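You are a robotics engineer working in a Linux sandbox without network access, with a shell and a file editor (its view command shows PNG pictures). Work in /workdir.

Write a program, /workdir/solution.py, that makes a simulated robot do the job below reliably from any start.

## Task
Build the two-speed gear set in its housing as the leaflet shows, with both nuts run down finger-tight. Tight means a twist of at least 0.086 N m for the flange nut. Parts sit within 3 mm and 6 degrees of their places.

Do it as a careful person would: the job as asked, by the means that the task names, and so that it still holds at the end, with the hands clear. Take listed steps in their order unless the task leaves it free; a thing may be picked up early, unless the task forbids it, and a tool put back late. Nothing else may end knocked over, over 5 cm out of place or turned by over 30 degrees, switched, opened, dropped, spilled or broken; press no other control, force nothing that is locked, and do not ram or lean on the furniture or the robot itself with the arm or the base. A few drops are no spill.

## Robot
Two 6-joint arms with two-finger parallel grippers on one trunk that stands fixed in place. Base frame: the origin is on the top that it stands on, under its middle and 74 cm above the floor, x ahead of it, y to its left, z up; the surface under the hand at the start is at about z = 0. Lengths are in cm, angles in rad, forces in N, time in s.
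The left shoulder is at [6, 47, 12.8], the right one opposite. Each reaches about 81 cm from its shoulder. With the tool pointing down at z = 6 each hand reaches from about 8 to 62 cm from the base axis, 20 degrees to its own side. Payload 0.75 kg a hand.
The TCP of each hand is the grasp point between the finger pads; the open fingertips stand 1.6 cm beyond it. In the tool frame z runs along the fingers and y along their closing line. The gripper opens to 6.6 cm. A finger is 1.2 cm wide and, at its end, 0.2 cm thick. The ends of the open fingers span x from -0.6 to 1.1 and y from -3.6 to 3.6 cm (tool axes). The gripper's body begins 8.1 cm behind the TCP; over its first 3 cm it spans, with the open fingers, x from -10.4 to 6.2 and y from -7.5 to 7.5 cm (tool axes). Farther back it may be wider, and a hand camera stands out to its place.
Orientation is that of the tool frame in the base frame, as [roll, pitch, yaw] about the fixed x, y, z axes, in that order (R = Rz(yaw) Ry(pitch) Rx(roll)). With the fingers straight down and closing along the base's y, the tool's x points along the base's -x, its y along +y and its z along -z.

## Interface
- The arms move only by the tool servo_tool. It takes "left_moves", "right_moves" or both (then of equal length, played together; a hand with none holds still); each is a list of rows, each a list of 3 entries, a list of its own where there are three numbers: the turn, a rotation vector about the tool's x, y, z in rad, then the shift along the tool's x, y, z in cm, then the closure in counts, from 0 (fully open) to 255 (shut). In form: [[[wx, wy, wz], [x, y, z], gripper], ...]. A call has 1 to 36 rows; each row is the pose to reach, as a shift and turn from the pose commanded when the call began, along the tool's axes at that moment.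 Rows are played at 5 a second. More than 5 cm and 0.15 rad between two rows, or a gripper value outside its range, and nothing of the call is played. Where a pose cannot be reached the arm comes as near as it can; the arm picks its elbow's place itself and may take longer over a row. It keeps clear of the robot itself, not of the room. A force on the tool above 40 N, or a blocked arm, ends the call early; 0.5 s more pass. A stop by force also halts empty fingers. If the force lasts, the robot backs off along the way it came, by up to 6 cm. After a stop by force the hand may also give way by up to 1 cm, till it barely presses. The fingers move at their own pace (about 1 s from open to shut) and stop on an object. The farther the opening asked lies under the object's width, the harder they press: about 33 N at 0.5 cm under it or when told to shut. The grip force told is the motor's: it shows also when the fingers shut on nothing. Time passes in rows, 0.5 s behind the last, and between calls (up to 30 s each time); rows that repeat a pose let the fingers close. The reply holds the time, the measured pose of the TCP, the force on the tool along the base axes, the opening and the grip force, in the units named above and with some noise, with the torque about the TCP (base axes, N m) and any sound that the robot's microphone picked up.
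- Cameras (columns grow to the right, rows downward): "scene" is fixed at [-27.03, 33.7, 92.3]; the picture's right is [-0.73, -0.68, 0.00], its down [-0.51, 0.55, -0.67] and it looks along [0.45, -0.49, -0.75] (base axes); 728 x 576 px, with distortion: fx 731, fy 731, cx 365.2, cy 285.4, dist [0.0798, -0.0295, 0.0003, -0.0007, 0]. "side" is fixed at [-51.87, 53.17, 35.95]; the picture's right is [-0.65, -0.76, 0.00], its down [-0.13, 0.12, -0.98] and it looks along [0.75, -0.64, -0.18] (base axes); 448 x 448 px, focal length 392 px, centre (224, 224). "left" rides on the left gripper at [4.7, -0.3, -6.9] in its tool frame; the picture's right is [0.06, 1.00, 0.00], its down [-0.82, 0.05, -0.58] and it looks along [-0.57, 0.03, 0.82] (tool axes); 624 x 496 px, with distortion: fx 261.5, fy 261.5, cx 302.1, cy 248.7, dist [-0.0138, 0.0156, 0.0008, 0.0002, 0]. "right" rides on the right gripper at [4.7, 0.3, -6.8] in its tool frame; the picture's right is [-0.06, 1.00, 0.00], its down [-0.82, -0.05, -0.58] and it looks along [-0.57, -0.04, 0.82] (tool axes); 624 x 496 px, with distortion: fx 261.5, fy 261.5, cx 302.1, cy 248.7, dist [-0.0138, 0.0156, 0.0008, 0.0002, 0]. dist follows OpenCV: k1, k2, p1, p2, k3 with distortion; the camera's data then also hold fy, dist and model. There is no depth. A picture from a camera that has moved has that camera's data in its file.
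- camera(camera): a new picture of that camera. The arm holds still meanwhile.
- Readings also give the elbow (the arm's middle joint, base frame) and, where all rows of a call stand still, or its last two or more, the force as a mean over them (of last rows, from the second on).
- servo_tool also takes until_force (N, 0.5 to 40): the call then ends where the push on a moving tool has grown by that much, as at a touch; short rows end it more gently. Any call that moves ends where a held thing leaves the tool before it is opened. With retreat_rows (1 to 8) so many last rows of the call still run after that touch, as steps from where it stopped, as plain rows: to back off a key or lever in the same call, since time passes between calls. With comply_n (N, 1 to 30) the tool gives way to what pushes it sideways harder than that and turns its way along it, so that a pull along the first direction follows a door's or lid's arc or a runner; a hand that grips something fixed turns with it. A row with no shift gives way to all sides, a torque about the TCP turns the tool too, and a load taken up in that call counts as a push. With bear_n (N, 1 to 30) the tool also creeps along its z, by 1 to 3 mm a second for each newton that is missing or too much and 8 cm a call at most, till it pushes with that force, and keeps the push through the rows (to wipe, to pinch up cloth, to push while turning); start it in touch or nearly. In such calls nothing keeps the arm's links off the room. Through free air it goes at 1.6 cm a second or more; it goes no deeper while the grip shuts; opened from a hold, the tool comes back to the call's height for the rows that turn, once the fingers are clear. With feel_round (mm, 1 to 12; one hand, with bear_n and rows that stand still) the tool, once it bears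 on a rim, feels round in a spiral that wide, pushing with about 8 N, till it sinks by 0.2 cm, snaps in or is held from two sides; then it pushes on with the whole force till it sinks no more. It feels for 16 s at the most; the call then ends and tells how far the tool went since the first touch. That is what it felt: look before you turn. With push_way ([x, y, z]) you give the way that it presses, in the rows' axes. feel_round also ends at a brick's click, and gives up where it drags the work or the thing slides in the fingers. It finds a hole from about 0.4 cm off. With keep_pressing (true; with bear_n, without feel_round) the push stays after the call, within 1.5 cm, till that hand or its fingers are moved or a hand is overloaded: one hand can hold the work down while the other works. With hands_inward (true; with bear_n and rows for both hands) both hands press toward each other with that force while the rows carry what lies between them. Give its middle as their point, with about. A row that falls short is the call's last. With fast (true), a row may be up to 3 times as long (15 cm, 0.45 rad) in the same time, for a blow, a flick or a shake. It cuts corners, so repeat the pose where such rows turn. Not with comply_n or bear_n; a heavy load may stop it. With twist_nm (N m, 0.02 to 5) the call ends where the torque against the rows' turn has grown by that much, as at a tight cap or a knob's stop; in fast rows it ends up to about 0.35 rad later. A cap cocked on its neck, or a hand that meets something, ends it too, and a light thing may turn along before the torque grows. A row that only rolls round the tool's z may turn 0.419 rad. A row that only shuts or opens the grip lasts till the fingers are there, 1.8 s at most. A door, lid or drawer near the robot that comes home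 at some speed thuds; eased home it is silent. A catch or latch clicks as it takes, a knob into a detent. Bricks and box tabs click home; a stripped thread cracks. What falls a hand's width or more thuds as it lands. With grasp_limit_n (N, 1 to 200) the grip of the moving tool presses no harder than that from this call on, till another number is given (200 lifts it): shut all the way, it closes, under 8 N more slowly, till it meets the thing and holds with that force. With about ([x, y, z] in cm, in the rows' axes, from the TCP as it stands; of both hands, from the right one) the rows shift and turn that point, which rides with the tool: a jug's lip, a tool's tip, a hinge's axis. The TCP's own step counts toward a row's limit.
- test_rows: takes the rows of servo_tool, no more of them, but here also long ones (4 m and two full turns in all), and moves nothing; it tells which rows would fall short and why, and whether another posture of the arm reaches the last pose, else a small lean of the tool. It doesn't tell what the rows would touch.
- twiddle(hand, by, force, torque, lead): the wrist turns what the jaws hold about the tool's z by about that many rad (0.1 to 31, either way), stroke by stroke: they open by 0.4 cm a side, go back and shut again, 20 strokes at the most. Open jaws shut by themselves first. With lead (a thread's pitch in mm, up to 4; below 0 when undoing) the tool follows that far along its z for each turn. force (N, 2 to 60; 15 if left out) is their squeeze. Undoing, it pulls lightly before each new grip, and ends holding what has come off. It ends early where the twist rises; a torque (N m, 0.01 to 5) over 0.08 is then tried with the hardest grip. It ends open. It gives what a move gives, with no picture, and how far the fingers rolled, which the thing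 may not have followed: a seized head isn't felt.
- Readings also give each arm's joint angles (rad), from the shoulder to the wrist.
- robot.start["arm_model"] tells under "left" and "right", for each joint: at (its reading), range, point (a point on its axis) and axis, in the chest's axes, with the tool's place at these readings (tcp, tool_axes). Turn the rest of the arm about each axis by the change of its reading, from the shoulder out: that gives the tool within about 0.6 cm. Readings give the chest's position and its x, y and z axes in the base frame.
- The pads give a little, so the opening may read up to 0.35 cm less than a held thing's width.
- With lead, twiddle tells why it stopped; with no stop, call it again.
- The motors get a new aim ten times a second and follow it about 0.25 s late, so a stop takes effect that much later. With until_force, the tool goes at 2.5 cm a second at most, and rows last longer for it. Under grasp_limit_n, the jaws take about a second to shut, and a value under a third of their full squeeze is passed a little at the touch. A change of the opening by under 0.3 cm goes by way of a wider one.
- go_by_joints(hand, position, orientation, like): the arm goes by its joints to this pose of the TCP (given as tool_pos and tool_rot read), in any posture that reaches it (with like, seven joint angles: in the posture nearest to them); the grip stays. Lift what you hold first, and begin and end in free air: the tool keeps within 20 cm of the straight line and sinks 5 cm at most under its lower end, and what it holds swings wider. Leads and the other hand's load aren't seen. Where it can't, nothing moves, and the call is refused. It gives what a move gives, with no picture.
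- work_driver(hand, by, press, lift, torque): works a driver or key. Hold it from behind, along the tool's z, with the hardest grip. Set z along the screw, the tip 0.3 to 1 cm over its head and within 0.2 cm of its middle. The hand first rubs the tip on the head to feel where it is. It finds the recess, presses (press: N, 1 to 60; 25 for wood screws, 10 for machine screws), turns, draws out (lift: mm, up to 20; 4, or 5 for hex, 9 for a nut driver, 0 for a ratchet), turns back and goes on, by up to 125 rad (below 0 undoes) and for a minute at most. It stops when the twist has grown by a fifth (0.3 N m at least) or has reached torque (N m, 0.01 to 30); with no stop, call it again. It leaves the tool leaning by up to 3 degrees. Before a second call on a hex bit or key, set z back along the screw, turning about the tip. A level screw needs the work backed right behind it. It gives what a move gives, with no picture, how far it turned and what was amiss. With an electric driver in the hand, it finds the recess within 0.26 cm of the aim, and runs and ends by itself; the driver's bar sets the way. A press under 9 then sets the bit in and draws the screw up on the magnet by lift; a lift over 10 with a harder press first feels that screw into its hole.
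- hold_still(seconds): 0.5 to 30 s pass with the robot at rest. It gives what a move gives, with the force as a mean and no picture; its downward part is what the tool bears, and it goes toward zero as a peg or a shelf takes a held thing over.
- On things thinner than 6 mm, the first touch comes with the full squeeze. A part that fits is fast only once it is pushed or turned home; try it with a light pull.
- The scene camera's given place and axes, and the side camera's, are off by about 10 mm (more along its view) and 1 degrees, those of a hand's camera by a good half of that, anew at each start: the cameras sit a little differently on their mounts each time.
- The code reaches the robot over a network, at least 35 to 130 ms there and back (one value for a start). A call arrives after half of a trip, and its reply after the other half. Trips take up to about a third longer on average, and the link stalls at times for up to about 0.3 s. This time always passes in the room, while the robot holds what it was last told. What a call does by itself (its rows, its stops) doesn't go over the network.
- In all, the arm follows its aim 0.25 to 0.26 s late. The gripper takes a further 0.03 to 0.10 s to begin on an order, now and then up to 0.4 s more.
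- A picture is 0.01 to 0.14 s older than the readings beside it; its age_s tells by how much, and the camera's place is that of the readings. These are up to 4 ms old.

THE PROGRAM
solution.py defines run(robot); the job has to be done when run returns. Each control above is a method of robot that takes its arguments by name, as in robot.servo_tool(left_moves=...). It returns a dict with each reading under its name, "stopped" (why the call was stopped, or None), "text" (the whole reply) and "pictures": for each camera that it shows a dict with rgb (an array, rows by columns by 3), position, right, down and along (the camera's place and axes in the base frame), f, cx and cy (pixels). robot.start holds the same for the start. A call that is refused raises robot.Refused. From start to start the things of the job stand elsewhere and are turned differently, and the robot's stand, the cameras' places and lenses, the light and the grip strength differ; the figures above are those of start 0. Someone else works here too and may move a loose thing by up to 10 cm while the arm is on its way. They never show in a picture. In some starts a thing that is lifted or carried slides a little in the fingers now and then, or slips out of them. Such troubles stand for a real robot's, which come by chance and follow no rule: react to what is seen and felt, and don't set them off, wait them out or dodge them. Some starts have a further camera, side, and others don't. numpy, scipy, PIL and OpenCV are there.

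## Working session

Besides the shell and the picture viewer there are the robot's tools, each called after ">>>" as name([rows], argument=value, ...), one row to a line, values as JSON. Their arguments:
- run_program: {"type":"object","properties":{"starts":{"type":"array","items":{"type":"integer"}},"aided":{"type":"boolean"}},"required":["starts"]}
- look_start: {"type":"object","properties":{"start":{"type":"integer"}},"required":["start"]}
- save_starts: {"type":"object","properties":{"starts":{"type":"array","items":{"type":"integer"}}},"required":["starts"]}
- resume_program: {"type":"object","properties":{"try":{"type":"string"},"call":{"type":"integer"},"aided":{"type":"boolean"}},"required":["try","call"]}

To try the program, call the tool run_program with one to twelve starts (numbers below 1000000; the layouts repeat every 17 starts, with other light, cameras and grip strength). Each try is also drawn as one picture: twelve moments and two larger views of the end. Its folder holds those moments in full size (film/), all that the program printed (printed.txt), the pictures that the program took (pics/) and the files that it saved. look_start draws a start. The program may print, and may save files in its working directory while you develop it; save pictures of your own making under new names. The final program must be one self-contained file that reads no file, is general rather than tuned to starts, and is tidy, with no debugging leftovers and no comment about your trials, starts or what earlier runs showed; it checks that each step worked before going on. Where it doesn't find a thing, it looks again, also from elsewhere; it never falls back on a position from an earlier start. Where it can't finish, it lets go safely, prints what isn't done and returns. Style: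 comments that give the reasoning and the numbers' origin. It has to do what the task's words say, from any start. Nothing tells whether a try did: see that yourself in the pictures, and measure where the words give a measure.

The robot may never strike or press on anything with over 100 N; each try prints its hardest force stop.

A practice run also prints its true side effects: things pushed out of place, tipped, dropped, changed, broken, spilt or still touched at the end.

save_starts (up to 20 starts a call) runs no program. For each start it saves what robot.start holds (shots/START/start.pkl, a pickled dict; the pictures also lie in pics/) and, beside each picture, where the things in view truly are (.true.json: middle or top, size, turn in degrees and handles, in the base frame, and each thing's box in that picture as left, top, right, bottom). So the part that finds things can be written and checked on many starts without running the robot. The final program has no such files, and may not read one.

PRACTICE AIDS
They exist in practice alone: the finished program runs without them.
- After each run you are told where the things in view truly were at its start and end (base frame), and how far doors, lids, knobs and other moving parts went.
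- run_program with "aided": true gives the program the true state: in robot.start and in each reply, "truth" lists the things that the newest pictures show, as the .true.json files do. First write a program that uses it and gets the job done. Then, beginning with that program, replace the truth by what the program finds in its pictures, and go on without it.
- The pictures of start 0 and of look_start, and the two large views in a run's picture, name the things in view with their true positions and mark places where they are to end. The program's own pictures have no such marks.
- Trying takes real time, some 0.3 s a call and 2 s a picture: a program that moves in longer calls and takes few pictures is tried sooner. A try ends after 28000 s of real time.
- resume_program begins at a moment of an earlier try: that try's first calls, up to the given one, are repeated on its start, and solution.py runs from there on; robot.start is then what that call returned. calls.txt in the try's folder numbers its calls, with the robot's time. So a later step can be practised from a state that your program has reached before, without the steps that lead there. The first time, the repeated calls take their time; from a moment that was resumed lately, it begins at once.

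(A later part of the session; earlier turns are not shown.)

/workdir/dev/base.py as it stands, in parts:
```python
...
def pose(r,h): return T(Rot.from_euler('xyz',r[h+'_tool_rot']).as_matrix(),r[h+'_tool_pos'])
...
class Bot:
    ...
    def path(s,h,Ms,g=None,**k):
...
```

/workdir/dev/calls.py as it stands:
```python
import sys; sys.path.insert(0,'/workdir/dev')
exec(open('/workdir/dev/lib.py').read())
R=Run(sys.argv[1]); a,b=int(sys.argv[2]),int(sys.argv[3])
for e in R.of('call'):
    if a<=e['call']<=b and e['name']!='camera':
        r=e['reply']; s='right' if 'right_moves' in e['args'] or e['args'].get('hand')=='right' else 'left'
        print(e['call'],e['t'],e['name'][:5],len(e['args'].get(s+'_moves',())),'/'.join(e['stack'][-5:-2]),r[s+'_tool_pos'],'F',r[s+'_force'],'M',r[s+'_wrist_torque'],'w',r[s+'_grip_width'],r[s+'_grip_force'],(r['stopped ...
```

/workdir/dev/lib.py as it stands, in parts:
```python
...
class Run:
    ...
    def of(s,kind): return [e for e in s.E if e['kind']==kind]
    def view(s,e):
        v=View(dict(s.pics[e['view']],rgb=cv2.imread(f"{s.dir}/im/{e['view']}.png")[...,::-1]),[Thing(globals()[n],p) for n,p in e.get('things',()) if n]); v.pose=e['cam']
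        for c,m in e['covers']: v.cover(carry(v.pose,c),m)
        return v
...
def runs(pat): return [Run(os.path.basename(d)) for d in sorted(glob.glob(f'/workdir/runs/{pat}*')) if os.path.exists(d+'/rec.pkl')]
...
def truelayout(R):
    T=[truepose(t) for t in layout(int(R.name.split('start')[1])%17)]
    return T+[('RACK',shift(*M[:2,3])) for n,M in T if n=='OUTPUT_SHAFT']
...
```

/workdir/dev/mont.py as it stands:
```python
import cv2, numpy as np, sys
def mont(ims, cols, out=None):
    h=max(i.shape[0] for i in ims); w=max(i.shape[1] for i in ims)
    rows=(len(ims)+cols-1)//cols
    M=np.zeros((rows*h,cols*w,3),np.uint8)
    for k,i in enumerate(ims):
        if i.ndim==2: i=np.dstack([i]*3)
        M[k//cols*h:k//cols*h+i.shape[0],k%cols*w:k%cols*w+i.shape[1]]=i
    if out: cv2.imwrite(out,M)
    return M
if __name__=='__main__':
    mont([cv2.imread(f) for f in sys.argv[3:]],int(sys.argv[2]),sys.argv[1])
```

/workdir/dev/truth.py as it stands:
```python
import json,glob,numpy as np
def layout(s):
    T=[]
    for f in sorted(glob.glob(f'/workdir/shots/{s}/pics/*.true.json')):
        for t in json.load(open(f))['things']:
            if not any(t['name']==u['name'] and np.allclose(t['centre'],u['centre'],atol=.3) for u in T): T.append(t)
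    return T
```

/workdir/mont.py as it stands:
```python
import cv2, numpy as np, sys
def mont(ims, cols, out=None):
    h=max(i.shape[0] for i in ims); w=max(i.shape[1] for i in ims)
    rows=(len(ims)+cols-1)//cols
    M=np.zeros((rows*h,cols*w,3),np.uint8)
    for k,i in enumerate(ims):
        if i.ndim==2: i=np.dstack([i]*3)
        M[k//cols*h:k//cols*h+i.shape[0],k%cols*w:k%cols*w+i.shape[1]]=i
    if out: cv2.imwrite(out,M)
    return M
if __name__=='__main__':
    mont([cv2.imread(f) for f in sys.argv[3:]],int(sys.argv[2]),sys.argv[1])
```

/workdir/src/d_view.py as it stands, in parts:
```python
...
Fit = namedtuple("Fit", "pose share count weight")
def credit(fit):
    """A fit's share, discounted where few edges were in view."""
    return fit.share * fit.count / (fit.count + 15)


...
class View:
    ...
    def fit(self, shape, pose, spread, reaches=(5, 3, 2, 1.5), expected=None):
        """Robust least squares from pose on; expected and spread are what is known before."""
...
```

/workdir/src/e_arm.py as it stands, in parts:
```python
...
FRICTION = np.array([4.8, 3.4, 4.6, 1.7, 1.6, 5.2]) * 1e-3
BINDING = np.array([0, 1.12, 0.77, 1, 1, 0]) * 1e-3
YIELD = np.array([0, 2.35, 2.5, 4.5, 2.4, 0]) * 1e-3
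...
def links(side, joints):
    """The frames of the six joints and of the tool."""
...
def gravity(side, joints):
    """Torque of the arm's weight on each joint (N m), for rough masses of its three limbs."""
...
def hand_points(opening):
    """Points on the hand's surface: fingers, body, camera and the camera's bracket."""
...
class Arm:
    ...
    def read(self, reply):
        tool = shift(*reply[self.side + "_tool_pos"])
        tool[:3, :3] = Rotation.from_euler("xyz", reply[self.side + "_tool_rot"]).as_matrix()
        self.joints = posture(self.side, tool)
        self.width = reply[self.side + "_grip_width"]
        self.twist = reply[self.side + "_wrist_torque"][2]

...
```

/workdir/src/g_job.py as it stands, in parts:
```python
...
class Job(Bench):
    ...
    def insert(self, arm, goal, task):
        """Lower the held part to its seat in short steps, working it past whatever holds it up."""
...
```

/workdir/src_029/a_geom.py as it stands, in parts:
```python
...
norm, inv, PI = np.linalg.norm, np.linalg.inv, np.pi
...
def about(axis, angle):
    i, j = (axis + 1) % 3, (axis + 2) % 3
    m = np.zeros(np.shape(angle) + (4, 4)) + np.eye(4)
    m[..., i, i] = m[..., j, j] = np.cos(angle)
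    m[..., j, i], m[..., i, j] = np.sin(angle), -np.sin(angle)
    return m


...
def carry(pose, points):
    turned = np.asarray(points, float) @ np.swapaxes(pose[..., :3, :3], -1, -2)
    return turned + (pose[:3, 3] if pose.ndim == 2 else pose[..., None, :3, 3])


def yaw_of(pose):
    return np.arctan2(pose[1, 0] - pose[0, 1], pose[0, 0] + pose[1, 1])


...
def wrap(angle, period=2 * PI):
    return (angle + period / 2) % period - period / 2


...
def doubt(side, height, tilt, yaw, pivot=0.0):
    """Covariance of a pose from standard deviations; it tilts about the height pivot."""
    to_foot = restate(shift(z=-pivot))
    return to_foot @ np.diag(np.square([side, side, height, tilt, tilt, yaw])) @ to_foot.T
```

>>> run_program(starts=[59,60,61,62], aided=true)

```text
start 59: the program ran to its end; ended at 883 s after 488 calls; force stops 0; side effects: none; picture: runs/030_start59/film.png
truly, at the start (base frame, cm): ball bearing middle [26.3, 18.0, 0.5], turned 4.0 degrees; ball bearing middle [25.4, 6.5, 0.5], turned -168.0 degrees; ball bearing middle [50.5, 23.8, 0.5], turned -180.0 degrees; ball bearing middle [44.9, -4.7, 0.5], turned -1.0 degrees; input shaft middle [41.0, 17.5, 5.0], turned -25.0 degrees; output shaft middle [41.0, 12.5, 5.0], turned -12.0 degrees; small drive gear middle [19.9, 21.1, 0.7], turned -76.0 degrees; large driven gear middle [44.7, -18.8, 0.7], turned -98.0 degrees; large drive gear middle [24.9, -37.1, 0.7], turned 158.0 degrees; small driven gear middle [25.9, 25.2, 0.7], turned -80.0 degrees; spacer sleeve middle [18.1, -28.5, 1.0], turned 142.0 degrees; grooved shift collar middle [36.9, -49.7, 1.0], turned -78.0 degrees; shift fork middle [19.7, -47.3, 1.2], turned 83.0 degrees; shift rail middle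 [41.0, 7.5, 3.8], turned 92.0 degrees; bearing plate middle [40.2, -35.4, 0.5], turned -100.0 degrees; flange nut middle [52.1, 1.4, 0.5], turned -73.0 degrees
truly, at the end (base frame, cm): ball bearing middle [31.0, -12.1, 9.5], turned 36.0 degrees; ball bearing middle [31.0, -7.9, 2.4], turned -175.0 degrees; ball bearing middle [31.0, -7.9, 9.5], turned 165.0 degrees; ball bearing middle [31.0, -12.1, 2.4], turned -31.0 degrees; input shaft middle [31.0, -7.9, 6.1], turned 24.0 degrees; output shaft middle [31.0, -12.1, 6.1], turned -43.0 degrees; small drive gear middle [31.0, -7.9, 4.2], turned 81.0 degrees; large driven gear middle [31.0, -12.1, 4.2], turned -175.0 degrees; large drive gear middle [31.0, -7.9, 7.6], turned -158.0 degrees; small driven gear middle [31.0, -12.1, 7.6], turned -62.0 degrees; spacer sleeve middle [31.0, -7.9, 5.9], turned -152.0 degrees; grooved shift collar middle [31.0, -12.0, 5.9], turned -6.0 degrees; shift fork middle [29.2, -13.8, 6.7], turned -135.0 degrees; shift rail middle [27.6, -15.5, 6.8], turned 78.0 degrees; bearing plate middle [29.9, -10.0, 9.0], turned -90.0 degrees; flange nut middle [52.1, 1.4, 0.5], turned -73.0 degrees
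Stopped: no hand can bring the flange nut to its place. Not fitted: flange nut, flange nut.
calls 488 sim 883.0 real 844 cpu 178

start 60: the program ran to its end; ended at 785 s after 477 calls; force stops 0; side effects: none; picture: runs/030_start60/film.png
truly, at the start (base frame, cm): ball bearing middle [20.7, 27.7, 0.5], turned 86.0 degrees; ball bearing middle [48.5, 13.4, 0.5], turned -149.0 degrees; ball bearing middle [25.0, 18.6, 0.5], turned -126.0 degrees; ball bearing middle [14.6, 4.0, 0.5], turned -90.0 degrees; input shaft middle [41.0, 27.5, 5.0], turned -25.0 degrees; output shaft middle [41.0, 22.5, 5.0], turned -12.0 degrees; small drive gear middle [13.3, 18.9, 0.7], turned -159.0 degrees; large driven gear middle [33.3, -17.9, 0.7], turned -84.0 degrees; large drive gear middle [39.4, -27.1, 0.7], turned -165.0 degrees; small driven gear middle [46.7, 3.9, 0.7], turned -13.0 degrees; spacer sleeve middle [19.9, -2.0, 1.0], turned 150.0 degrees; grooved shift collar middle [40.7, -36.2, 1.0], turned -83.0 degrees; shift fork middle [11.8, -26.0, 1.2], turned 5.0 degrees; shift rail middle [41.0, 17.5, 3.8], turned 92.0 degrees; bearing plate middle [47.5, -11.9, 0.5], turned 90.0 degrees; flange nut middle [35.2, 32.7, 0.5], turned 43.0 degrees
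truly, at the end (base frame, cm): ball bearing middle [31.0, -2.1, 2.4], turned 16.0 degrees; ball bearing middle [31.0, 2.1, 9.5], turned -148.0 degrees; ball bearing middle [31.0, -2.1, 9.5], turned -96.0 degrees; ball bearing middle [31.0, 2.1, 2.4], turned -40.0 degrees; input shaft middle [31.0, 2.0, 6.1], turned 35.0 degrees; output shaft middle [31.0, -2.1, 6.1], turned -76.0 degrees; small drive gear middle [31.0, 2.0, 4.2], turned -149.0 degrees; large driven gear middle [31.0, -2.1, 4.2], turned -78.0 degrees; large drive gear middle [31.0, 2.1, 7.6], turned -142.0 degrees; small driven gear middle [31.0, -2.1, 7.6], turned -56.0 degrees; spacer sleeve middle [30.9, 2.1, 5.9], turned -178.0 degrees; grooved shift collar middle [31.0, -2.1, 5.9], turned -72.0 degrees; shift fork middle [29.2, -3.8, 6.7], turned -134.0 degrees; shift rail middle [27.6, -5.5, 6.8], turned 107.0 degrees; bearing plate middle [29.9, 0.0, 9.0], turned -90.0 degrees; flange nut middle [31.0, 7.8, 10.0], turned 165.0 degrees
calls 477 sim 784.8 real 744 cpu 67

start 61: the program ran to its end; ended at 916 s after 521 calls; force stops 0; side effects: none; picture: runs/030_start61/film.png
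truly, at the start (base frame, cm): ball bearing middle [45.9, 34.3, 0.5], turned 166.0 degrees; ball bearing middle [46.2, 18.4, 0.5], turned -14.0 degrees; ball bearing middle [14.5, 23.0, 0.5], turned 92.0 degrees; ball bearing middle [13.6, 12.8, 0.5], turned -59.0 degrees; input shaft middle [41.0, 27.5, 5.0], turned -25.0 degrees; output shaft middle [41.0, 22.5, 5.0], turned -12.0 degrees; small drive gear middle [46.2, 9.5, 0.7], turned 36.0 degrees; large driven gear middle [33.4, -34.6, 0.7], turned -42.0 degrees; large drive gear middle [29.3, -19.5, 0.7], turned -86.0 degrees; small driven gear middle [28.6, 30.0, 0.7], turned 121.0 degrees; spacer sleeve middle [19.4, -33.8, 1.0], turned 2.0 degrees; grooved shift collar middle [14.4, -17.4, 1.0], turned 83.0 degrees; shift fork middle [52.6, -23.3, 1.2], turned 86.0 degrees; shift rail middle [41.0, 17.5, 3.8], turned 92.0 degrees; bearing plate middle [42.2, -19.0, 0.5], turned 74.0 degrees; flange nut middle [41.5, 0.1, 0.5], turned 112.0 degrees
truly, at the end (base frame, cm): ball bearing middle [31.0, 2.1, 9.5], turned 48.0 degrees; ball bearing middle [31.0, -2.1, 9.5], turned -90.0 degrees; ball bearing middle [31.0, 2.1, 2.4], turned -117.0 degrees; ball bearing middle [31.0, -2.1, 2.4], turned -87.0 degrees; input shaft middle [31.0, 2.1, 6.1], turned 15.0 degrees; output shaft middle [31.0, -2.1, 6.1], turned -72.0 degrees; small drive gear middle [31.0, 2.1, 4.2], turned 15.0 degrees; large driven gear middle [31.0, -2.1, 4.2], turned -10.0 degrees; large drive gear middle [31.0, 2.1, 7.6], turned -104.0 degrees; small driven gear middle [31.0, -2.1, 7.6], turned 67.0 degrees; spacer sleeve middle [31.0, 2.1, 5.9], turned 61.0 degrees; grooved shift collar middle [31.0, -2.0, 5.9], turned 83.0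 degrees; shift fork middle [29.2, -3.9, 6.7], turned -134.0 degrees; shift rail middle [27.6, -5.5, 6.8], turned 103.0 degrees; bearing plate middle [29.9, 0.0, 9.0], turned -90.0 degrees; flange nut middle [31.0, 7.8, 10.0], turned -73.0 degrees
Stopped: the flange nut is not in the fingers. Not fitted: flange nut.
calls 521 sim 915.9 real 877 cpu 188

start 62: the program ran to its end; ended at 761 s after 484 calls; force stops 0; side effects: none; picture: runs/030_start62/film.png
truly, at the start (base frame, cm): ball bearing middle [29.4, 23.8, 0.5], turned -164.0 degrees; ball bearing middle [19.6, 22.0, 0.5], turned -163.0 degrees; ball bearing middle [12.7, 6.1, 0.5], turned -67.0 degrees; ball bearing middle [41.9, 0.0, 0.5], turned -100.0 degrees; input shaft middle [41.0, 27.5, 5.0], turned -25.0 degrees; output shaft middle [41.0, 22.5, 5.0], turned -12.0 degrees; small drive gear middle [49.0, 19.5, 0.7], turned -120.0 degrees; large driven gear middle [22.4, -20.2, 0.7], turned -176.0 degrees; large drive gear middle [32.8, -23.9, 0.7], turned -52.0 degrees; small driven gear middle [50.6, 4.8, 0.7], turned 58.0 degrees; spacer sleeve middle [20.7, 12.1, 1.0], turned -59.0 degrees; grooved shift collar middle [43.1, -7.5, 1.0], turned -113.0 degrees; shift fork middle [23.6, -33.6, 1.2], turned -23.0 degrees; shift rail middle [41.0, 17.5, 3.8], turned 92.0 degrees; bearing plate middle [43.2, -26.4, 0.5], turned -92.0 degrees; flange nut middle [19.9, 7.0, 0.5], turned -170.0 degrees
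truly, at the end (base frame, cm): ball bearing middle [31.0, 2.1, 9.5], turned 166.0 degrees; ball bearing middle [31.0, -2.0, 2.4], turned 168.0 degrees; ball bearing middle [31.0, 2.1, 2.4], turned -38.0 degrees; ball bearing middle [31.0, -2.0, 9.8], turned -145.0 degrees; input shaft middle [31.0, 2.1, 6.1], turned 15.0 degrees; output shaft middle [31.0, -2.0, 6.1], turned -72.0 degrees; small drive gear middle [31.1, 2.1, 4.2], turned -165.0 degrees; large driven gear middle [31.0, -2.0, 4.2], turned -130.0 degrees; large drive gear middle [31.0, 2.1, 7.6], turned 15.0 degrees; small driven gear middle [31.0, -2.0, 7.6], turned 38.0 degrees; spacer sleeve middle [31.0, 2.1, 5.9], turned -73.0 degrees; grooved shift collar middle [31.0, -2.0, 5.9], turned -97.0 degrees; shift fork middle [29.2, -3.8, 6.7], turned -134.0 degrees; shift rail middle [27.6, -5.5, 6.8], turned 104.0 degrees; bearing plate middle [29.9, 0.0, 9.0], turned -90.0 degrees; flange nut middle [31.0, -7.8, 10.0], turned -19.0 degrees
calls 484 sim 761.4 real 724 cpu 63
```

```bash
cd /workdir; ./sm 030 | grep -v "^#\([0-9]\|1[0-2]\)@[^!<W]*$" | cut -c1-700; W=170 ./lg 030_start59 | grep "found flange"; W=170 ./lg 030_start61 | grep "found flange"
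```

```text
== 030_start59

#2@97,180s input_shaft/L c1.3 p0.30 h-75 e.84 e.87 H.72 H.81 b2.81 W2.40 H.79 b2.09 H.83 S.79(-0.3,0.6,0.5|1,0)
#8@223,368s shift_fork/R c1.1 p0.15 h135 e.81 <226 >> servo_tool ["right hand out of reach, approached as far as the arm can: row 6 (row 6: the arm would meet the robot's body; short b> !!226 the hand was stopped on its way down to the shift fork; shift_fork/R c1.1 p0.15 h135 e.82 <229 >> servo_tool ["right hand out of reach, approached as far as the arm can: row 6 (row 6: the arm would meet the robot's body; short b> !!229 the hand was stopped on its way down to the shift fork; shift_fork/R c1.1 p0.15 h135 e.83 <232 >> servo_tool ["right hand out of reach, approached as far as the arm can: row 6 (row 6: the arm would meet the robot's body; short b> !!232 the hand was stopped on its way down
#10@275,449s large_drive_gear/R c0.3 p0.00 h75 e.85 e.81 H.73 H.73 b7.95 W7.87 H.74 b7.95 W7.94 H.79 b6.89 H.75 S.71(0.6,-0.1,-0.1|-8,-0)
#13@341,560s ball_bearing/L c1.5 p0.30 h-60 e.91 e.96 H.95 H.00 b9.26 H.00 S.94(-0.4,-0.1,0.1|1,1)
#14@358,584s ball_bearing/L c2.5 p0.45 h-75 e.88 e.97 H.95(-1,-2,1|-5,1,-0) H.99 b9.31 H.95 S.96(0.1,-0.3,0.1|3,2)
#15@375,608s flange_nut/R c0.7 p0.00 h60 e.81 e.87 H.93 H.94 b10.49 t5.2/0.00 z10.35 t5.2/0.00 z10.21 t5.2/0.02 z10.11 t5.2/-0.02 z9.97 t5.2/-0.01 z9.81 t5.2/-0.03 z9.65 !!430 the flange nut is not in the fingers; y0.53 C0.48 flange_nut/R c1.0 p0.00 h60 e.81 e.80 <442 >> servo_tool ['stopped in row 6 (right hand): the held thing left the tool; the commanded pose is now the measured one']> !!442 the flange nut is not in the fingers; y0.65 C0.59 flange_nut/R c1.0 p0.00 h60 e.82 e.83 <455 >> servo_tool ['stopped in row 6 (right hand): the held thing left the tool; the commanded pose is now the measured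 one']> !!455 the flange nut is not in the fingers; y0.65 C0.61 flange_nut/R c1.0 p0.00 h60 e.
== 030_start60

#1@61,114s ball_bearing/L c0.4 p0.00 h-104 e.85 e.91 H.92 H.95 b2.31 W2.03 H.97 S.97(0.3,0.2,-0.6|-8,0)
#3@95,167s output_shaft/L c0.5 p0.00 h-89 e.82 e.78 H.83 H.82 b2.85 W2.21 H.81 S.70(0.2,-0.4,0.9|-2,-6)
#4@111,193s small_drive_gear/L c0.4 p0.00 h-74 e.85 e.80 <118 >> servo_tool ['stopped in row 3 (left hand): the held thing left the tool; the commanded pose is now the measured one']> !!118 the left arm was stopped on its way; small_drive_gear/L c0.4 p0.00 h-74 e.80 e.82 H.65 H.64 H.71 H.71 s0.74 H.70 H.69 S.70(0.4,-0.1,0.1|-7,-4)
#10@247,391s large_drive_gear/R c0.6 p0.00 h96 e.77 e.77 H.75(0,0,-1|-14,48,-4) H.75(0,0,-1|-14,46,-4) H.70 H.73(0,0,-0|-3,1,347) b7.93 W7.85 H.68 H.75(0,0,0|6,-5,352) b7.87 W7.12 H.73 S.81(0.4,0.5,-0.7|-4,-8)
#13@310,498s ball_bearing/L c0.5 p0.00 h-59 e.90 e.93 H.93 H.97 H.94 S.93(0.1,-0.1,-0.4|12,-1)
#14@327,522s ball_bearing/L c0.9 p0.00 h-74 e.92 e.95 H.85 H.88 b8.97 H.88 S.92(0.5,0.2,-0.5|10,-10)
#15@343,544s flange_nut/L c0.7 p0.00 h-59 e.86 e.95 H.85 H.90 b10.42 t5.2/0.00 z10.31 t5.2/-0.01 z10.21 t5.2/0.00 z10.12 t5.2/0.01 z9.97 t5.2/-0.02 z9.86 t5.2/-0.01 z9.72 t5.2/-0.05 z9.57 <404 >> servo_tool ['stopped in row 12 (left hand): the torque grew by the amount asked; the commanded pose is now the measured one']> t1.5/0.26 S.85(0.0,-0.0,0.4|9,1)
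#16@408,659s flange_nut/R c1.1 p0.00 h61 e.68 e.83 H.92 H.97 b10.47 t5.2/0.00 z10.38 t5.2/0.01 z10.23 t5.2/0.00 z10.09 t5.2/-0.01 z9.92 t5.2/0.00 z9.81 t5.2/-0.01 z9.64 t5.2/0.02 z9.54 <471 >> servo_tool ['stopped in row 11 (right hand): the torque grew by the amount asked; the commanded pose is now the measured one']> t1.4/0.29 S.82(0.2,0.2,0.6|-12,-3)
#17@475,781s
== 030_start61

#9@214,332s shift_rail/L c0.7 p0.15 h-45 e.67 e.66 H.75 b8.58 H.79 b7.68 W7.20 H.80 b5.42 W4.78 H.85(2,-3,1|-46,-24,0) H.70(-1,2,5|-17,-14,0) H.89(1,-2,0|-37,-20,0) H.00(3,-6,1|-92,-52,0) S.79(0.3,-0.2,1.1|-6,-15)
#10@240,375s large_drive_gear/R c0.6 p0.00 h75 e- !!243 the large drive gear is not where it was seen; large_drive_gear/R c0.6 p0.00 h75 e.83 e.82 H.79 H.80 b6.89 H.85 S.87(0.5,0.8,-0.0|-1,-9)
#11@263,406s small_driven_gear/L c0.7 p0.00 h-83 e.80 e.79 H.76 H.75 b7.32 W6.87 H.73 S.80(-0.1,0.3,0.6|31,-0)
#13@304,472s ball_bearing/L c0.5 p0.00 h-60 e.90 e.87 H.88 H.96 b9.25 H.99 S.91(-0.2,-0.1,-0.5|8,10)
#14@321,495s ball_bearing/L c1.0 p0.15 h-75 e.92 e.91 H.89 H.93 b9.27 H.93 S.94(0.4,0.0,-0.5|2,9)
#15@337,517s <337 RELAY 101.56 1.403 0.726 left [22. 20.] 0.0 0.15> e.79 e.85 b0.01 flange_nut/L c0.7 p0.00 h-60 e.81 e.88 H.77 H.85 b10.46 t5.2/0.00 z10.39 t5.2/-0.01 z10.24 t5.2/0.01 z10.16 t5.2/0.00 z9.95 t5.2/0.01 z9.86 t5.2/0.01 z9.73 t5.2/0.02 z9.59 <409 >> servo_tool ['stopped in row 12 (left hand): the torque grew by the amount asked; the commanded pose is now the measured one']> t1.5/0.25 S.80(0.1,-0.3,1.2|8,2)
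#16@413,646s flange_nut/R c0.8 p0.00 h60 e.80 e.94 H.93 H.90 b10.46 t5.2/0.00 z10.33 <434 >> servo_tool ['stopped in row 4 (right hand): the held thing left the tool; the commanded pose is now the measured one']> t0.7/-0.05 z10.38 !!439 the flange nut is not in the fingers; y0.30 C0.24 y0.29 C0.17 y0.83 C0.76 flange_nut/R c0.7 p0.00 h60 e.82 e.84 <460 >> servo_tool ['stopped in row 6 (right hand): the held thing left the tool; the commanded pose is now the measured one']> !!460 the flange nut is not in the fingers; y0.78 C0.74 flange_nut/R c0.7 p0.00 h60 e.94 e.86 <472 >> servo_tool ['stopped in row 6 (right hand): the held thing left the tool; the commanded pose is now the measured one']> !
== 030_start62

#0@35,73s ball_bearing/R c0.4 p0.00 h91 e.97 e.94 H.93 H.96 b2.20 H.90(0,0,0|64,-37,0) H.90(0,0,-0|70,-40,0) W2.12 H.90 S.95(0.4,0.3,0.4|-8,0)
#11@257,382s small_driven_gear/L c1.5 p0.15 h-82 e.83 e.84 <266 >> servo_tool ['stopped in row 11 (left hand): the held thing left the tool; the commanded pose is now the measured one']> !!266 the left arm was stopped on its way; small_driven_gear/L c1.6 p0.15 h-82 e.80 e.86 H.77(1,-2,2|-10,-6,-0) H.78 H.95 S.86(0.2,0.4,0.5|-14,-0)
#12@288,425s bearing_plate/R c0.6 p0.00 h91 e.88 e.75 H.65 H.65 H.69 H.64 b10.52 W10.34 H.69 H.69 b10.49 W9.80 H.68 H.68 b8.57 H.68 H.68 S.76(0.3,0.0,0.5|-5,1)
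#13@313,470s ball_bearing/L c0.4 p0.00 h-59 e.82 e.89 H.92 H.94 b9.06 H.89(0,-0,-0|-32,-58,0) H.91(1,-0,-0|-36,-64,0) S.90(-0.1,0.2,-0.1|10,1)
#14@331,495s ball_bearing/L c1.0 p0.15 h-74 e.88 e.98 H.90 H.93 b9.24 H.93 S.84(0.3,0.2,1.5|25,56)
#15@349,516s flange_nut/L c0.7 p0.00 h-59 e.83 e.95 H.72 H.73 H.76 b10.43 t5.2/0.00 z10.31 t5.2/-0.01 z10.19 t5.2/0.00 z10.08 t5.2/0.00 z9.95 t5.2/0.02 z9.85 t5.2/0.01 z9.71 t5.2/-0.04 z9.56 <411 >> servo_tool ['stopped in row 11 (left hand): the torque grew by the amount asked; the commanded pose is now the measured one']> t1.5/0.26 S.85(-0.1,0.5,-0.3|29,-15)
#16@415,632s flange_nut/R c0.9 p0.00 h61 e.83 e.87 H.71 H.71 H.72 b10.47 t5.2/0.00 z10.27 t5.2/-0.01 z10.20 t5.2/-0.03 z10.07 t5.2/-0.01 z9.96 t5.2/0.00 z9.79 t5.2/-0.01 z9.69 t5.2/-0.01 z9.57 <478 >> servo_tool ['stopped in row 17 (right hand): the torque grew by the amount asked; the commanded pose is now the measured one']> t2.3/0.31 S.78(0.3,0.1,0.7|-12,6)
#17@482,758s
[28 56s] found flange nut [14.8 -15.0 -0.1] 0.898
[45 102s] found flange nut [52.4 1.3 -0.0] 0.808
[28 55s] found flange nut [41.5 0.2 0.1] 0.782
[32 74s] found flange nut [53.1 -32.2 0.1] 0.814
```

```bash
cd /workdir && W=420 ./lg 030_start59 | awk -F'[][ ]' '$2>=226 && $2<=226'; ./sm 030_start59 | grep "^#8" | cut -c700-; W=150 ./lg 030_start59 | awk -F'[][ ]' '$2>=232 && $2<=243' | grep -v fly; python dev/calls.py 030_start59 418 432;  W=150 ./lg 030_start59 | awk -F'[][ ]' '$2>=420 && $2<=430' | grep -v "fly\|sight"; python dev/calls.py 030_start61 427 441; W=150 ./lg 030_start61 | awk -F'[][ ]' '$2>=427 && $2<=440' | grep -v "fly\|sight"
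```

```text
[226 376s] >> servo_tool ["right hand out of reach, approached as far as the arm can: row 6 (row 6: the arm would meet the robot's body; short by 1.0 cm and 0.0 rad)"]
[226 376s] TROUBLE the hand was stopped on its way down to the shift fork ['shift fork [19.7, -47.3] z[0.0, 2.4] tilt0 yaw83.0']
[226 376s] STEP shift fork right 1.071 pitch 0.15 place 135.124
[226 376s] fly right [21.7 -45.4 9.4] room 2.202 z 5.681 2
n to the shift fork; shift_fork/R c1.1 p0.15 h135 e.78 <235 >> servo_tool ["right hand out of reach, approached as far as the arm can: row 6 (row 6: the arm would meet the robot's body; short b> !!235 
[232 385s] >> servo_tool ["right hand out of reach, approached as far as the arm can: row 6 (row 6: the arm would meet the robot's body; short by 0.9 
[232 385s] TROUBLE the hand was stopped on its way down to the shift fork ['shift fork [19.7, -47.3] z[0.0, 2.4] tilt0 yaw83.0']
[232 385s] STEP shift fork right 1.071 pitch 0.15 place 135.124
[234 387s] examine [(0.78, 243, ([-0.03, -0.04, -0.19, 0.01, 0.02, -0.01]))]
[235 390s] >> servo_tool ["right hand out of reach, approached as far as the arm can: row 6 (row 6: the arm would meet the robot's body; short by 1.1 
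[235 390s] TROUBLE the hand was stopped on its way down to the shift fork ['shift fork [19.7, -47.3] z[0.0, 2.4] tilt0 yaw83.0']
[235 390s] STEP shift fork right 1.053 pitch 0.15 place 135.124
[237 392s] examine [(0.79, 243, ([-0.02, 0.02, 0.02, 0. , 0. , 0. ]))]
[238 395s] >> servo_tool ["right hand out of reach, approached as far as the arm can: row 6 (row 6: the arm would meet the robot's body; short by 0.4 
[238 395s] TROUBLE the hand was stopped on its way down to the shift fork ['shift fork [19.7, -47.3] z[0.0, 2.4] tilt0 yaw83.0']
[238 395s] STEP shift fork right 1.053 pitch 0.15 place 135.124
[240 397s] examine [(0.79, 243, ([ 0.01, -0.02, 0.02, 0. , -0.01, 0. ]))]
[242 400s] examine [(0.88, 180, ([ 0.03, -0.03, 0.1 , 0.01, -0. , -0.01]))]
[242 400s] grasp off [1.0 0.3 -1.9 -1.9 3.2 9.8]
[243 401s] grasp off [2.2 -0.2 1.6 -0.2 2.9 -0.2]
418 682.1 servo 8 build/do/screw [30.95, -2.34, 11.98] F [0.6, 1.1, 0.6] M [-0.06, 0.13, 0.09] w 1.6 33.1 
419 683.4 servo 1 build/do/screw [31.02, -2.26, 11.97] F [2.4, 4.2, 0.5] M [-0.1, -0.01, -0.01] w 2.69 0.0 
420 685.8 servo 9 do/screw/move [31.09, -2.24, 11.97] F [-4.3, -7.1, -0.3] M [-0.07, -0.01, -0.04] w 2.69 0.1 
421 688.0 servo 8 do/screw/move [30.91, -2.49, 11.52] F [4.6, 8.7, 1.2] M [-0.04, 0.04, -0.08] w 2.69 0.0 
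423 689.5 servo 1 build/do/screw [30.86, -2.51, 11.52] F [3.6, 5.7, 0.8] M [-0.08, 0.09, -0.03] w 1.98 33.1 
424 693.5 servo 9 build/do/screw [31.04, -2.36, 11.47] F [0.8, 1.2, 0.4] M [0.08, -0.11, 0.07] w 1.98 33.3 
425 695.6 servo 8 build/do/screw [30.98, -2.58, 11.42] F [5.3, 7.6, 0.2] M [-0.07, -0.13, 0.07] w 1.98 33.1 
426 696.9 servo 1 build/do/screw [31.0, -2.55, 11.43] F [3.6, 7.5, -0.1] M [-0.05, 0.01, -0.04] w 2.69 0.1 
427 699.1 servo 8 do/screw/move [31.11, -2.42, 11.67] F [1.5, 1.4, 0.9] M [-0.03, 0.0, -0.07] w 2.69 0.1 
428 701.5 servo 9 do/screw/move [31.0, -2.34, 12.36] F [-0.1, -0.9, -2.6] M [0.05, -0.04, -0.08] w 2.69 0.0 
430 702.5 servo 1 build/do/screw [31.14, -2.32, 12.38] F [5.3, 8.7, 3.8] M [-0.11, 0.06, -0.01] w 0.0 25.8 
431 703.3 servo 1 build/do/empty_hands [30.97, -2.36, 12.37] F [-2.8, -4.7, -2.4] M [0.09, -0.01, 0.0] w 3.3 0.0 
432 707.4 servo 16 travel/fly/move [23.25, -10.19, 14.26] F [3.8, 6.3, 0.2] M [0.11, 0.04, 0.02] w 6.59 0.0 
[422 688s] nut 0.838 9.806 [0.1 0.1 -0.4 7.0 5.7 -6.1]
[425 696s] stroke 5.227 twist 0.07 -0.025 1.98 []
[429 702s] nut 0.88 9.654 [0.2 0.1 -0.3 -0.8 1.5 16.6]
[430 702s] TROUBLE the flange nut is not in the fingers ['flange nut [52.1, 1.4] z[0.0, 1.0] tilt0 yaw-73.0']
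427 668.7 servo 9 build/do/screw [31.26, -7.63, 12.04] F [-1.5, -0.1, 3.5] M [0.02, -0.16, 0.09] w 1.6 33.3 
428 670.9 servo 8 build/do/screw [31.26, -7.63, 11.99] F [-2.0, -2.1, 4.4] M [0.1, -0.03, 0.12] w 1.6 32.9 
429 672.1 servo 1 build/do/screw [31.28, -7.61, 11.79] F [2.2, 4.0, -0.8] M [0.01, 0.02, -0.05] w 2.69 0.1 
430 674.6 servo 9 do/screw/move [31.29, -7.7, 12.4] F [0.3, 0.5, -3.3] M [-0.01, 0.04, -0.08] w 2.69 0.1 
431 676.8 servo 8 do/screw/move [31.43, -7.64, 12.56] F [3.8, 6.1, -1.6] M [-0.09, 0.0, -0.12] w 2.69 0.1 
433 677.7 servo 1 build/do/screw [31.34, -7.57, 12.59] F [-0.6, 1.1, -0.2] M [0.09, -0.12, -0.07] w 1.6 33.0 
434 679.3 servo 9 build/do/screw [31.32, -7.65, 12.76] F [-1.3, -1.4, -0.6] M [0.04, -0.07, -0.06] w 0.0 25.9 stopped in row 4 (right hand): the held thing left the tool;
435 681.3 servo 7 build/do/screw [31.37, -7.57, 12.69] F [4.0, 4.4, 0.9] M [-0.07, 0.04, 0.07] w 0.0 25.6 
436 682.6 servo 1 build/do/screw [31.48, -7.58, 12.88] F [1.5, 0.9, -4.1] M [0.06, 0.05, -0.13] w 2.69 0.1 
437 683.7 servo 3 do/screw/move [31.39, -7.5, 12.87] F [1.4, 1.0, 2.8] M [-0.12, -0.01, 0.12] w 2.69 0.0 
439 685.2 servo 1 build/do/screw [31.34, -7.52, 12.87] F [-3.3, -5.0, -2.8] M [0.06, -0.06, -0.08] w 0.0 25.2 
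440 686.0 servo 1 build/do/empty_hands [31.39, -7.46, 12.87] F [-1.4, -2.7, -1.2] M [0.09, -0.03, 0.0] w 3.31 0.0 
441 689.2 servo 13 travel/fly/move [33.71, -16.84, 14.37] F [4.4, 7.0, 0.8] M [-0.02, -0.03, 0.08] w 6.59 0.1 
[428 671s] stroke 5.234 twist 0.12 0.0 1.6 []
[432 677s] nut 0.888 10.331 [0.0 0.1 -0.2 1.4 5.3 -0.3]
[434 679s] >> servo_tool ['stopped in row 4 (right hand): the held thing left the tool; the commanded pose is now the measured one']
[435 681s] stroke 0.651 twist 0.07 -0.05 0.0 []
[438 684s] nut 0.761 10.382 [-0.1 0.1 0.7 2.3 -11.8 151.2]
[439 685s] TROUBLE the flange nut is not in the fingers ['flange nut [31.0, 7.8] z[9.5, 10.5] tilt0 yaw-73.0']
```

```bash
cd /workdir && W=200 ./lg 030_start62 | awk -F'[][ ]' '$2>=338 && $2<=349' | grep -v "fly\|sight"; python dev/calls.py 030_start62 342 349; python dev/calls.py 030_start60 115 120; python dev/calls.py 030_start62 263 268; ls runs/030_start62/im | sort -n | awk -F_ '$1>=338 && $1<=365' | tr '\n' ' '
```

```text
[338 503s] gripped 3.08 [-1.0 -1.8 2.4 -5.6 -1.7 -2.2]
[341 508s] held 0.895 114 [0.2 -0.2 -0.0 1.4 -3.0 -0.0] 3.08 ERR [-6.0 1.9 -0.5] tilt0 yaw0
[342 510s] bring 10.5 [0.6 -0.1 1.0 0.5 -1.8 -2.4] 3.08
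[343 510s] held 0.93 114 [0.1 -0.0 -0.1 0.7 -0.9 -0.0] 3.08 ERR [-6.0 2.0 -0.7] tilt0 yaw0
[344 512s] bring 9.65 [-0.3 0.1 1.0 -2.3 -1.5 1.5] 3.08
[345 513s] bring 8.9 [0.7 0.2 3.4 0.3 -0.7 0.9] 3.08
[346 513s] held 0.93 114 [0.1 -0.1 -0.1 -1.6 -1.4 -0.0] 3.08 ERR [-6.0 2.1 -0.2] tilt0 yaw0
[349 516s] seated 0.844 128 [0.3 0.2 1.5 25.0 56.1 786.2] ERR [-5.5 1.4 -1.5] tilt4 yaw0
[349 516s] TRUTH ['ball bearing [31.0, -2.0] z[1.9, 2.9] tilt0 yaw168.0', 'ball bearing [31.0, -2.0] z[9.1, 10.4] tilt4 yaw-145.0']
[349 516s] STATE 15
[349 516s] STEP flange nut left 0.736 pitch 0.0 place -59.322
342 510.0 servo 6 hover/bring/move [30.35, -3.24, 13.02] F [0.6, -2.0, 2.9] M [0.08, 0.08, 0.06] w 3.08 21.6 
344 511.7 servo 5 insert/bring/move [30.32, -3.17, 12.15] F [-0.3, 0.1, 1.0] M [-0.01, -0.1, -0.04] w 3.08 20.8 
345 513.3 servo 5 insert/bring/move [30.4, -3.24, 11.64] F [2.2, -2.1, 7.8] M [0.23, 0.25, 0.03] w 3.08 21.3 
347 514.7 servo 1 build/do/release [30.45, -3.27, 12.16] F [-3.9, 7.1, -2.0] M [-0.05, -0.08, -0.06] w 3.98 0.1 
348 516.2 servo 5 do/release/move [30.45, -3.35, 14.31] F [1.0, -1.2, -3.7] M [-0.04, -0.09, 0.01] w 3.98 0.0 
116 199.5 servo 1 do/fetch/pick [12.76, 17.57, 2.34] F [0.4, 1.8, 0.2] M [-0.07, 0.02, -0.01] w 3.7 33.5 
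117 201.2 servo 6 fetch/pick/move [12.83, 17.5, 4.62] F [-0.1, 0.2, -4.1] M [-0.03, -0.06, 0.05] w 3.49 0.1 
118 202.4 servo 12 travel/fly/move [12.91, 17.32, 5.7] F [0.1, -0.5, 3.4] M [0.07, 0.05, -0.04] w 0.0 25.7 stopped in row 3 (left hand): the held thing left the tool; 
119 203.7 servo 1 build/do/empty_hands [12.91, 17.33, 5.67] F [0.5, 1.1, -1.4] M [0.08, 0.0, -0.05] w 5.36 0.0 
120 205.9 servo 8 travel/fly/move [12.01, 21.1, 15.63] F [-0.1, 0.4, -3.6] M [-0.07, -0.1, 0.08] w 6.57 0.1 
263 392.9 servo 2 fetch/pick/move [50.16, 3.92, 2.35] F [12.8, -11.6, -1.1] M [0.07, 0.04, 0.05] w 5.41 0.1 
264 394.1 servo 1 do/fetch/pick [50.09, 3.98, 2.26] F [-5.1, 4.6, -0.3] M [-0.11, -0.01, -0.02] w 3.72 20.8 
265 395.9 servo 6 fetch/pick/move [50.12, 4.03, 4.45] F [1.5, -1.1, -5.2] M [-0.04, -0.05, 0.09] w 3.72 20.6 
266 398.6 servo 14 travel/fly/move [36.28, -1.1, 14.37] F [-5.5, 9.7, -2.1] M [-0.11, 0.1, -0.1] w 0.0 13.3 stopped in row 11 (left hand): the held thing left the tool;
267 399.9 servo 1 build/do/empty_hands [37.28, -0.99, 15.49] F [1.0, -1.3, 0.1] M [0.03, 0.07, -0.09] w 5.32 0.0 
268 401.4 servo 5 travel/fly/move [42.26, 4.37, 16.31] F [-7.7, 9.5, -3.7] M [-0.06, -0.05, -0.04] w 6.6 0.0 
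341_left.png 343_left.png 346_left.png 349_left.png 351_left.png 353_left.png 358_left.png 360_left.png 
```

```bash
cd /workdir && cat > t.py <<'E'
import sys; sys.path.insert(0,'/workdir/dev')
exec(open('/workdir/dev/lib.py').read())
from collections import defaultdict
D=defaultdict(list)
def drag(e):
    load=gravity(e['side'],e['joints']); return (e['aim']-e['joints']+YIELD*load)/(FRICTION+BINDING*abs(load))
for R in runs('02[56]')+runs('030'):
    last={}
    for e in R.of('play'):
        p=last.get(e['side']); last[e['side']]=e
        if p and e['stack'][-1]=='grip':
            d=(links(e['side'],e['joints'])[-1]-links(e['side'],p['joints'])[-1])[:3,3]*10
            a=(links(e['side'],e['aim'])[-1]-links(e['side'],p['aim'])[-1])[:3,3]*10
            D[e['stack'][-2]].append([*d,*a])
for k,L in D.items():
    L=np.array(L); print(k,len(L),'move mean',L[:,:3].mean(0),'sd',L[:,:3].std(0),'z pct',np.percentile(L[:,2],[0,10,50,90,100]),'aim z',L[:,5].mean().round(1),L[:,5].std().round(1),'corr',np.corrcoef(L[:,2],L[:,5])[0,1].round(2))
for n,a,b in ('030_start62',336,348),('030_start59',411,430):
    R=Run(n)
    for e in R.of('play'):
        if a<=e['call']<=b: print(e['call'],e['stack'][-3:],e['n'],'z',links(e['side'],e['joints'])[-1][2,3].round(2),'aimz',links(e['side'],e['aim'])[-1][2,3].round(2),drag(e).round(1))
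E
python t.py
```

```text
pick 188 move mean [-0.097  0.047 -0.196] sd [0.512 0.622 0.661] z pct [-3.4 -0.8 -0.1  0.2  2.8] aim z 4.9 4.7 corr -0.41
release 161 move mean [ 0.065 -0.03   0.025] sd [0.878 0.865 1.546] z pct [-6.5 -1.5  0.   2.2  5.2] aim z 8.5 5.6 corr -0.05
screw 226 move mean [0.061 0.087 0.038] sd [0.541 0.497 0.356] z pct [-2.  -0.2  0.   0.3  1.9] aim z 0.8 3.4 corr -0.21
empty_hands 20 move mean [ 1.36  -0.735  1.75 ] sd [3.047 2.105 2.641] z pct [-1.8  -0.12  1.25  3.88 11.2 ] aim z -9.3 18.7 corr 0.23
put_down 1 move mean [-2.2  1.2 -2.5] sd [0. 0. 0.] z pct [-2.5 -2.5 -2.5 -2.5 -2.5] aim z 8.5 0.0 corr nan
336 ['pick', 'move', 'follow'] 2 z 2.21 aimz 3.19 [-1.5  0.8  0.5  1.2 -1.6 -1.1]
337 ['fetch', 'pick', 'grip'] 1 z 2.31 aimz 4.04 [-0.   0.   0.3 -0.1  1.5 -0.1]
338 ['fetch', 'pick', 'grip'] 1 z 2.28 aimz 4.14 [ 0.  -0.1  0.2 -1.2 -1.8  0.2]
339 ['pick', 'move', 'follow'] 6 z 4.51 aimz 7.48 [-0.  -0.8 -1.6 -1.8  4.2  1.8]
340 ['fly', 'move', 'follow'] 13 z 13.94 aimz 15.84 [-1.3 -0.7  1.1  0.5 -0.2  0.6]
342 ['bring', 'move', 'follow'] 6 z 13.02 aimz 13.65 [-0.4  0.7  1.6 -0.2 -2.2  0.6]
344 ['bring', 'move', 'follow'] 5 z 12.15 aimz 12.87 [ 0.7  0.9  0.6 -0.  -0.  -0.3]
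345 ['bring', 'move', 'follow'] 5 z 11.64 aimz 11.87 [-0.9  1.   2.5  0.6 -7.1  1.1]
347 ['do', 'release', 'grip'] 1 z 12.16 aimz 13.28 [-0.2  0.2  1.4 -0.7 -6.3 -0.3]
348 ['release', 'move', 'follow'] 5 z 14.31 aimz 16.81 [-0.  -1.1  0.2  1.8 -2.1 -1.1]
411 ['do', 'screw', 'roll'] 17 z 11.88 aimz 13.33 [ 0.5  0.  -0.4  1.7  4.7  1.6]
412 ['do', 'screw', 'grip'] 1 z 11.9 aimz 13.26 [ 0.1 -0.1  0.4 -0.3 -0.4  0.1]
414 ['screw', 'move', 'follow'] 17 z 12.1 aimz 12.97 [ 0.1  0.7  0.1  0.2  1.  -0.8]
416 ['do', 'screw', 'grip'] 1 z 12.1 aimz 13.47 [ 0.5 -0.2  0.8  0.2 -4.4  0.8]
418 ['do', 'screw', 'roll'] 17 z 11.98 aimz 13.47 [ 0.1 -0.1 -0.1 -0.1  0.2  1.1]
419 ['do', 'screw', 'grip'] 1 z 11.97 aimz 13.37 [ 0.   0.1 -0.3  0.5  4.5 -0.3]
421 ['screw', 'move', 'follow'] 17 z 11.52 aimz 13.03 [-0.8 -0.3  0.3 -0.2  3.2 -0.8]
423 ['do', 'screw', 'grip'] 1 z 11.52 aimz 12.89 [ 0.3 -0.4  1.2 -1.2 -5.4  0.2]
425 ['do', 'screw', 'roll'] 17 z 11.42 aimz 12.89 [ 0.6 -0.1  0.   1.   0.7  2. ]
426 ['do', 'screw', 'grip'] 1 z 11.43 aimz 12.8 [ 0.1  0.   0.  -0.6  1.  -0.8]
428 ['screw', 'move', 'follow'] 17 z 12.36 aimz 14.07 [ 1.1 -0.5  0.2  0.  -2.  -1.4]
430 ['do', 'screw', 'grip'] 1 z 12.38 aimz 13.73 [ 0.7 -0.3  1.1 -0.5 -0.7  0.5]
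numpy/lib/_function_base_impl.py:3057: RuntimeWarning: Degrees of freedom <= 0 for slice
  c = cov(x, y, rowvar, dtype=dtype)
numpy/lib/_function_base_impl.py:2914: RuntimeWarning: divide by zero encountered in divide
  c *= np.true_divide(1, fact)
numpy/lib/_function_base_impl.py:2914: RuntimeWarning: invalid value encountered in multiply
  c *= np.true_divide(1, fact)
```

```bash
cd /workdir && cat > t.py <<'E'
import sys; sys.path.insert(0,'/workdir/dev')
exec(open('/workdir/dev/lib.py').read())
R=Run('030_start59'); H=hand_points(3.6)
for e in R.of('play'):
    if 224<=e['call']<=245:
        T=links('right',e['aim'])[-1]; P=carry(T,H)-[6,-47,0]; i=norm(P[:,:2],axis=1).argmin(); print(e['call'],e['ok'],e['aim'].round(2),H[i],P[i].round(1),(carry(e['tool'],H)-[6,-47,0])[i].round(1))
from truth import layout
o=[]
for k in range(17):
    for t in layout(k):
        c=np.array(t['centre']); d=np.hypot(c[0]-6,abs(c[1])-47)
        if d<19: o.append((round(d,1),k,t['name'],t['centre'][:2]))
print(sorted(o))
E
python t.py
```

```text
224 True [ 0.03 -0.49  2.51  0.1   1.26  0.23] [ 6.5 -1.5 -6.3] [ 9.6  1.7 16.4] [10.   0.7 16.4]
226 False [ 0.05 -0.34  2.68  0.1   0.94  0.21] [ 6.5 -1.5 -6.3] [8.6 1.9 9.6] [ 9.1  0.7 11.2]
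227 True [ 0.03 -0.49  2.5   0.09  1.26  0.23] [ 6.5 -1.5 -6.3] [10.   1.7 16.8] [ 9.9  0.7 16.4]
229 False [ 0.05 -0.34  2.68  0.1   0.94  0.21] [ 6.5 -1.5 -6.3] [8.6 1.9 9.6] [ 8.9  0.8 11.4]
230 True [ 0.03 -0.49  2.5   0.09  1.26  0.23] [ 6.5 -1.5 -6.3] [10.   1.7 16.8] [ 9.9  0.5 16.4]
232 False [ 0.05 -0.34  2.68  0.1   0.94  0.21] [ 6.5 -1.5 -6.3] [8.6 1.9 9.6] [ 9.   0.7 11.3]
233 True [ 0.03 -0.49  2.5   0.09  1.26  0.23] [ 6.5 -1.5 -6.3] [10.   1.7 16.8] [ 9.8  0.8 16.5]
235 False [ 0.07 -0.32  2.67  0.08  0.94  0.26] [ 6.5 -1.5 -6.3] [8.7 2.1 9.5] [ 9.1  1.  11.4]
236 True [ 0.05 -0.48  2.49  0.07  1.26  0.27] [ 6.5 -1.5 -6.3] [10.1  1.9 16.7] [10.   0.8 16. ]
238 False [ 0.08 -0.32  2.67  0.08  0.94  0.26] [ 6.5 -1.5 -6.3] [8.7 2.1 9.5] [ 9.2  0.9 10.6]
239 True [ 0.06 -0.48  2.49  0.07  1.26  0.27] [ 6.5 -1.5 -6.3] [10.1  1.9 16.7] [ 9.7  1.  16.3]
241 True [ 0.06 -0.32  2.67  0.09  0.94  0.25] [ 6.5 -1.5 -6.3] [8.8 1.9 9.6] [9.3 0.9 9.6]
243 True [ 0.06 -0.33  2.65  0.09  0.96  0.25] [ 6.5 -1.5 -6.3] [ 9.3  2.1 10. ] [9.5 0.9 9.9]
244 True [ 0.06 -0.32  2.65  0.09  0.96  0.25] [ 6.5 -1.5 -6.3] [ 9.3  2.  10. ] [9.5 1.  9.9]
245 True [ 0.06 -0.32  2.65  0.09  0.96  0.25] [ 6.5 -1.5 -6.3] [ 9.3  2.1 10. ] [ 9.5  1.  10. ]
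[(np.float64(13.7), 8, 'shift fork', [19.7, -47.3]), (np.float64(15.4), 0, 'large drive gear', [19.9, -40.3]), (np.float64(16.0), 1, 'ball bearing', [6.3, 31.0]), (np.float64(16.2), 2, 'grooved shift collar', [7.5, -30.9]), (np.float64(17.9), 4, 'ball bearing', [15.5, 31.8]), (np.float64(17.9), 12, 'large drive gear', [18.7, -34.4]), (np.float64(18.8), 5, 'shift fork', [20.5, -35.1]), (np.float64(18.8), 10, 'spacer sleeve', [19.4, -33.8])]
```

```bash
cd /workdir && cat > t.py <<'E'
import sys; sys.path.insert(0,'/workdir/dev')
exec(open('/workdir/dev/lib.py').read())
for R in runs('02[569]')+runs('030'):
    T=dict(truelayout(R)); best={}
    for e in R.of('fit'):
        if 'examine' in e['stack'] and e['shape'] in('LARGE_DRIVE','SMALL_DRIVE'):
            f=Fit(*e['fit'])
            if e['view'] not in best or credit(f)>credit(best[e['view']][1]): best[e['view']]=e,f
    o=[]
    for e,f in best.values():
        v=R.view(e); shape=globals()[e['shape']]; n=len(shape.headings)//6
        k0=round(wrap(yaw_of(T[e['shape']])-yaw_of(f.pose),PI/3)/(PI/3/n))
        S=[v.fit(shape,f.pose@about(Z,(k0+k)*PI/3/n),doubt(.05,.05,.005,.01),(2,1.5)).share for k in range(n)]
        o.append('%s%d:%+.2f'%(e['shape'][0],k0,S[0]-max(S[1:])))
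    print(R.name,*o)
E
python t.py
```

```text
025_start0 S0:+0.11 S0:+0.04
025_start1 S0:+0.08 S0:+0.06 L1:+0.05 L1:+0.04
025_start2
025_start3 S0:+0.09 S0:+0.06 L0:+0.07 L0:+0.04
026_start34 S0:+0.14 S0:+0.15
026_start36 S0:+0.04 S0:+0.01 L0:+0.04 L0:-0.02
026_start39 S0:+0.12 S0:+0.06 L0:+0.08 L0:-0.00
026_start41 S0:+0.13 S0:+0.15 L0:+0.10 L0:+0.13
029_start4 S0:+0.05 S0:-0.01 L0:+0.07 L0:-0.01
029_start6 S0:+0.10 S0:+0.12 L0:+0.04 L0:-0.00
030_start59 S0:+0.13 S0:+0.17 L1:+0.06 L1:+0.05
030_start60 S0:+0.10 S0:+0.07 S0:+0.07 S0:+0.07 L1:+0.06 L1:+0.01
030_start61 S0:+0.06 S0:+0.06 L0:+0.00 L0:+0.06 L0:+0.00
030_start62 S0:+0.13 S0:+0.08 L0:+0.04 L0:+0.01
```

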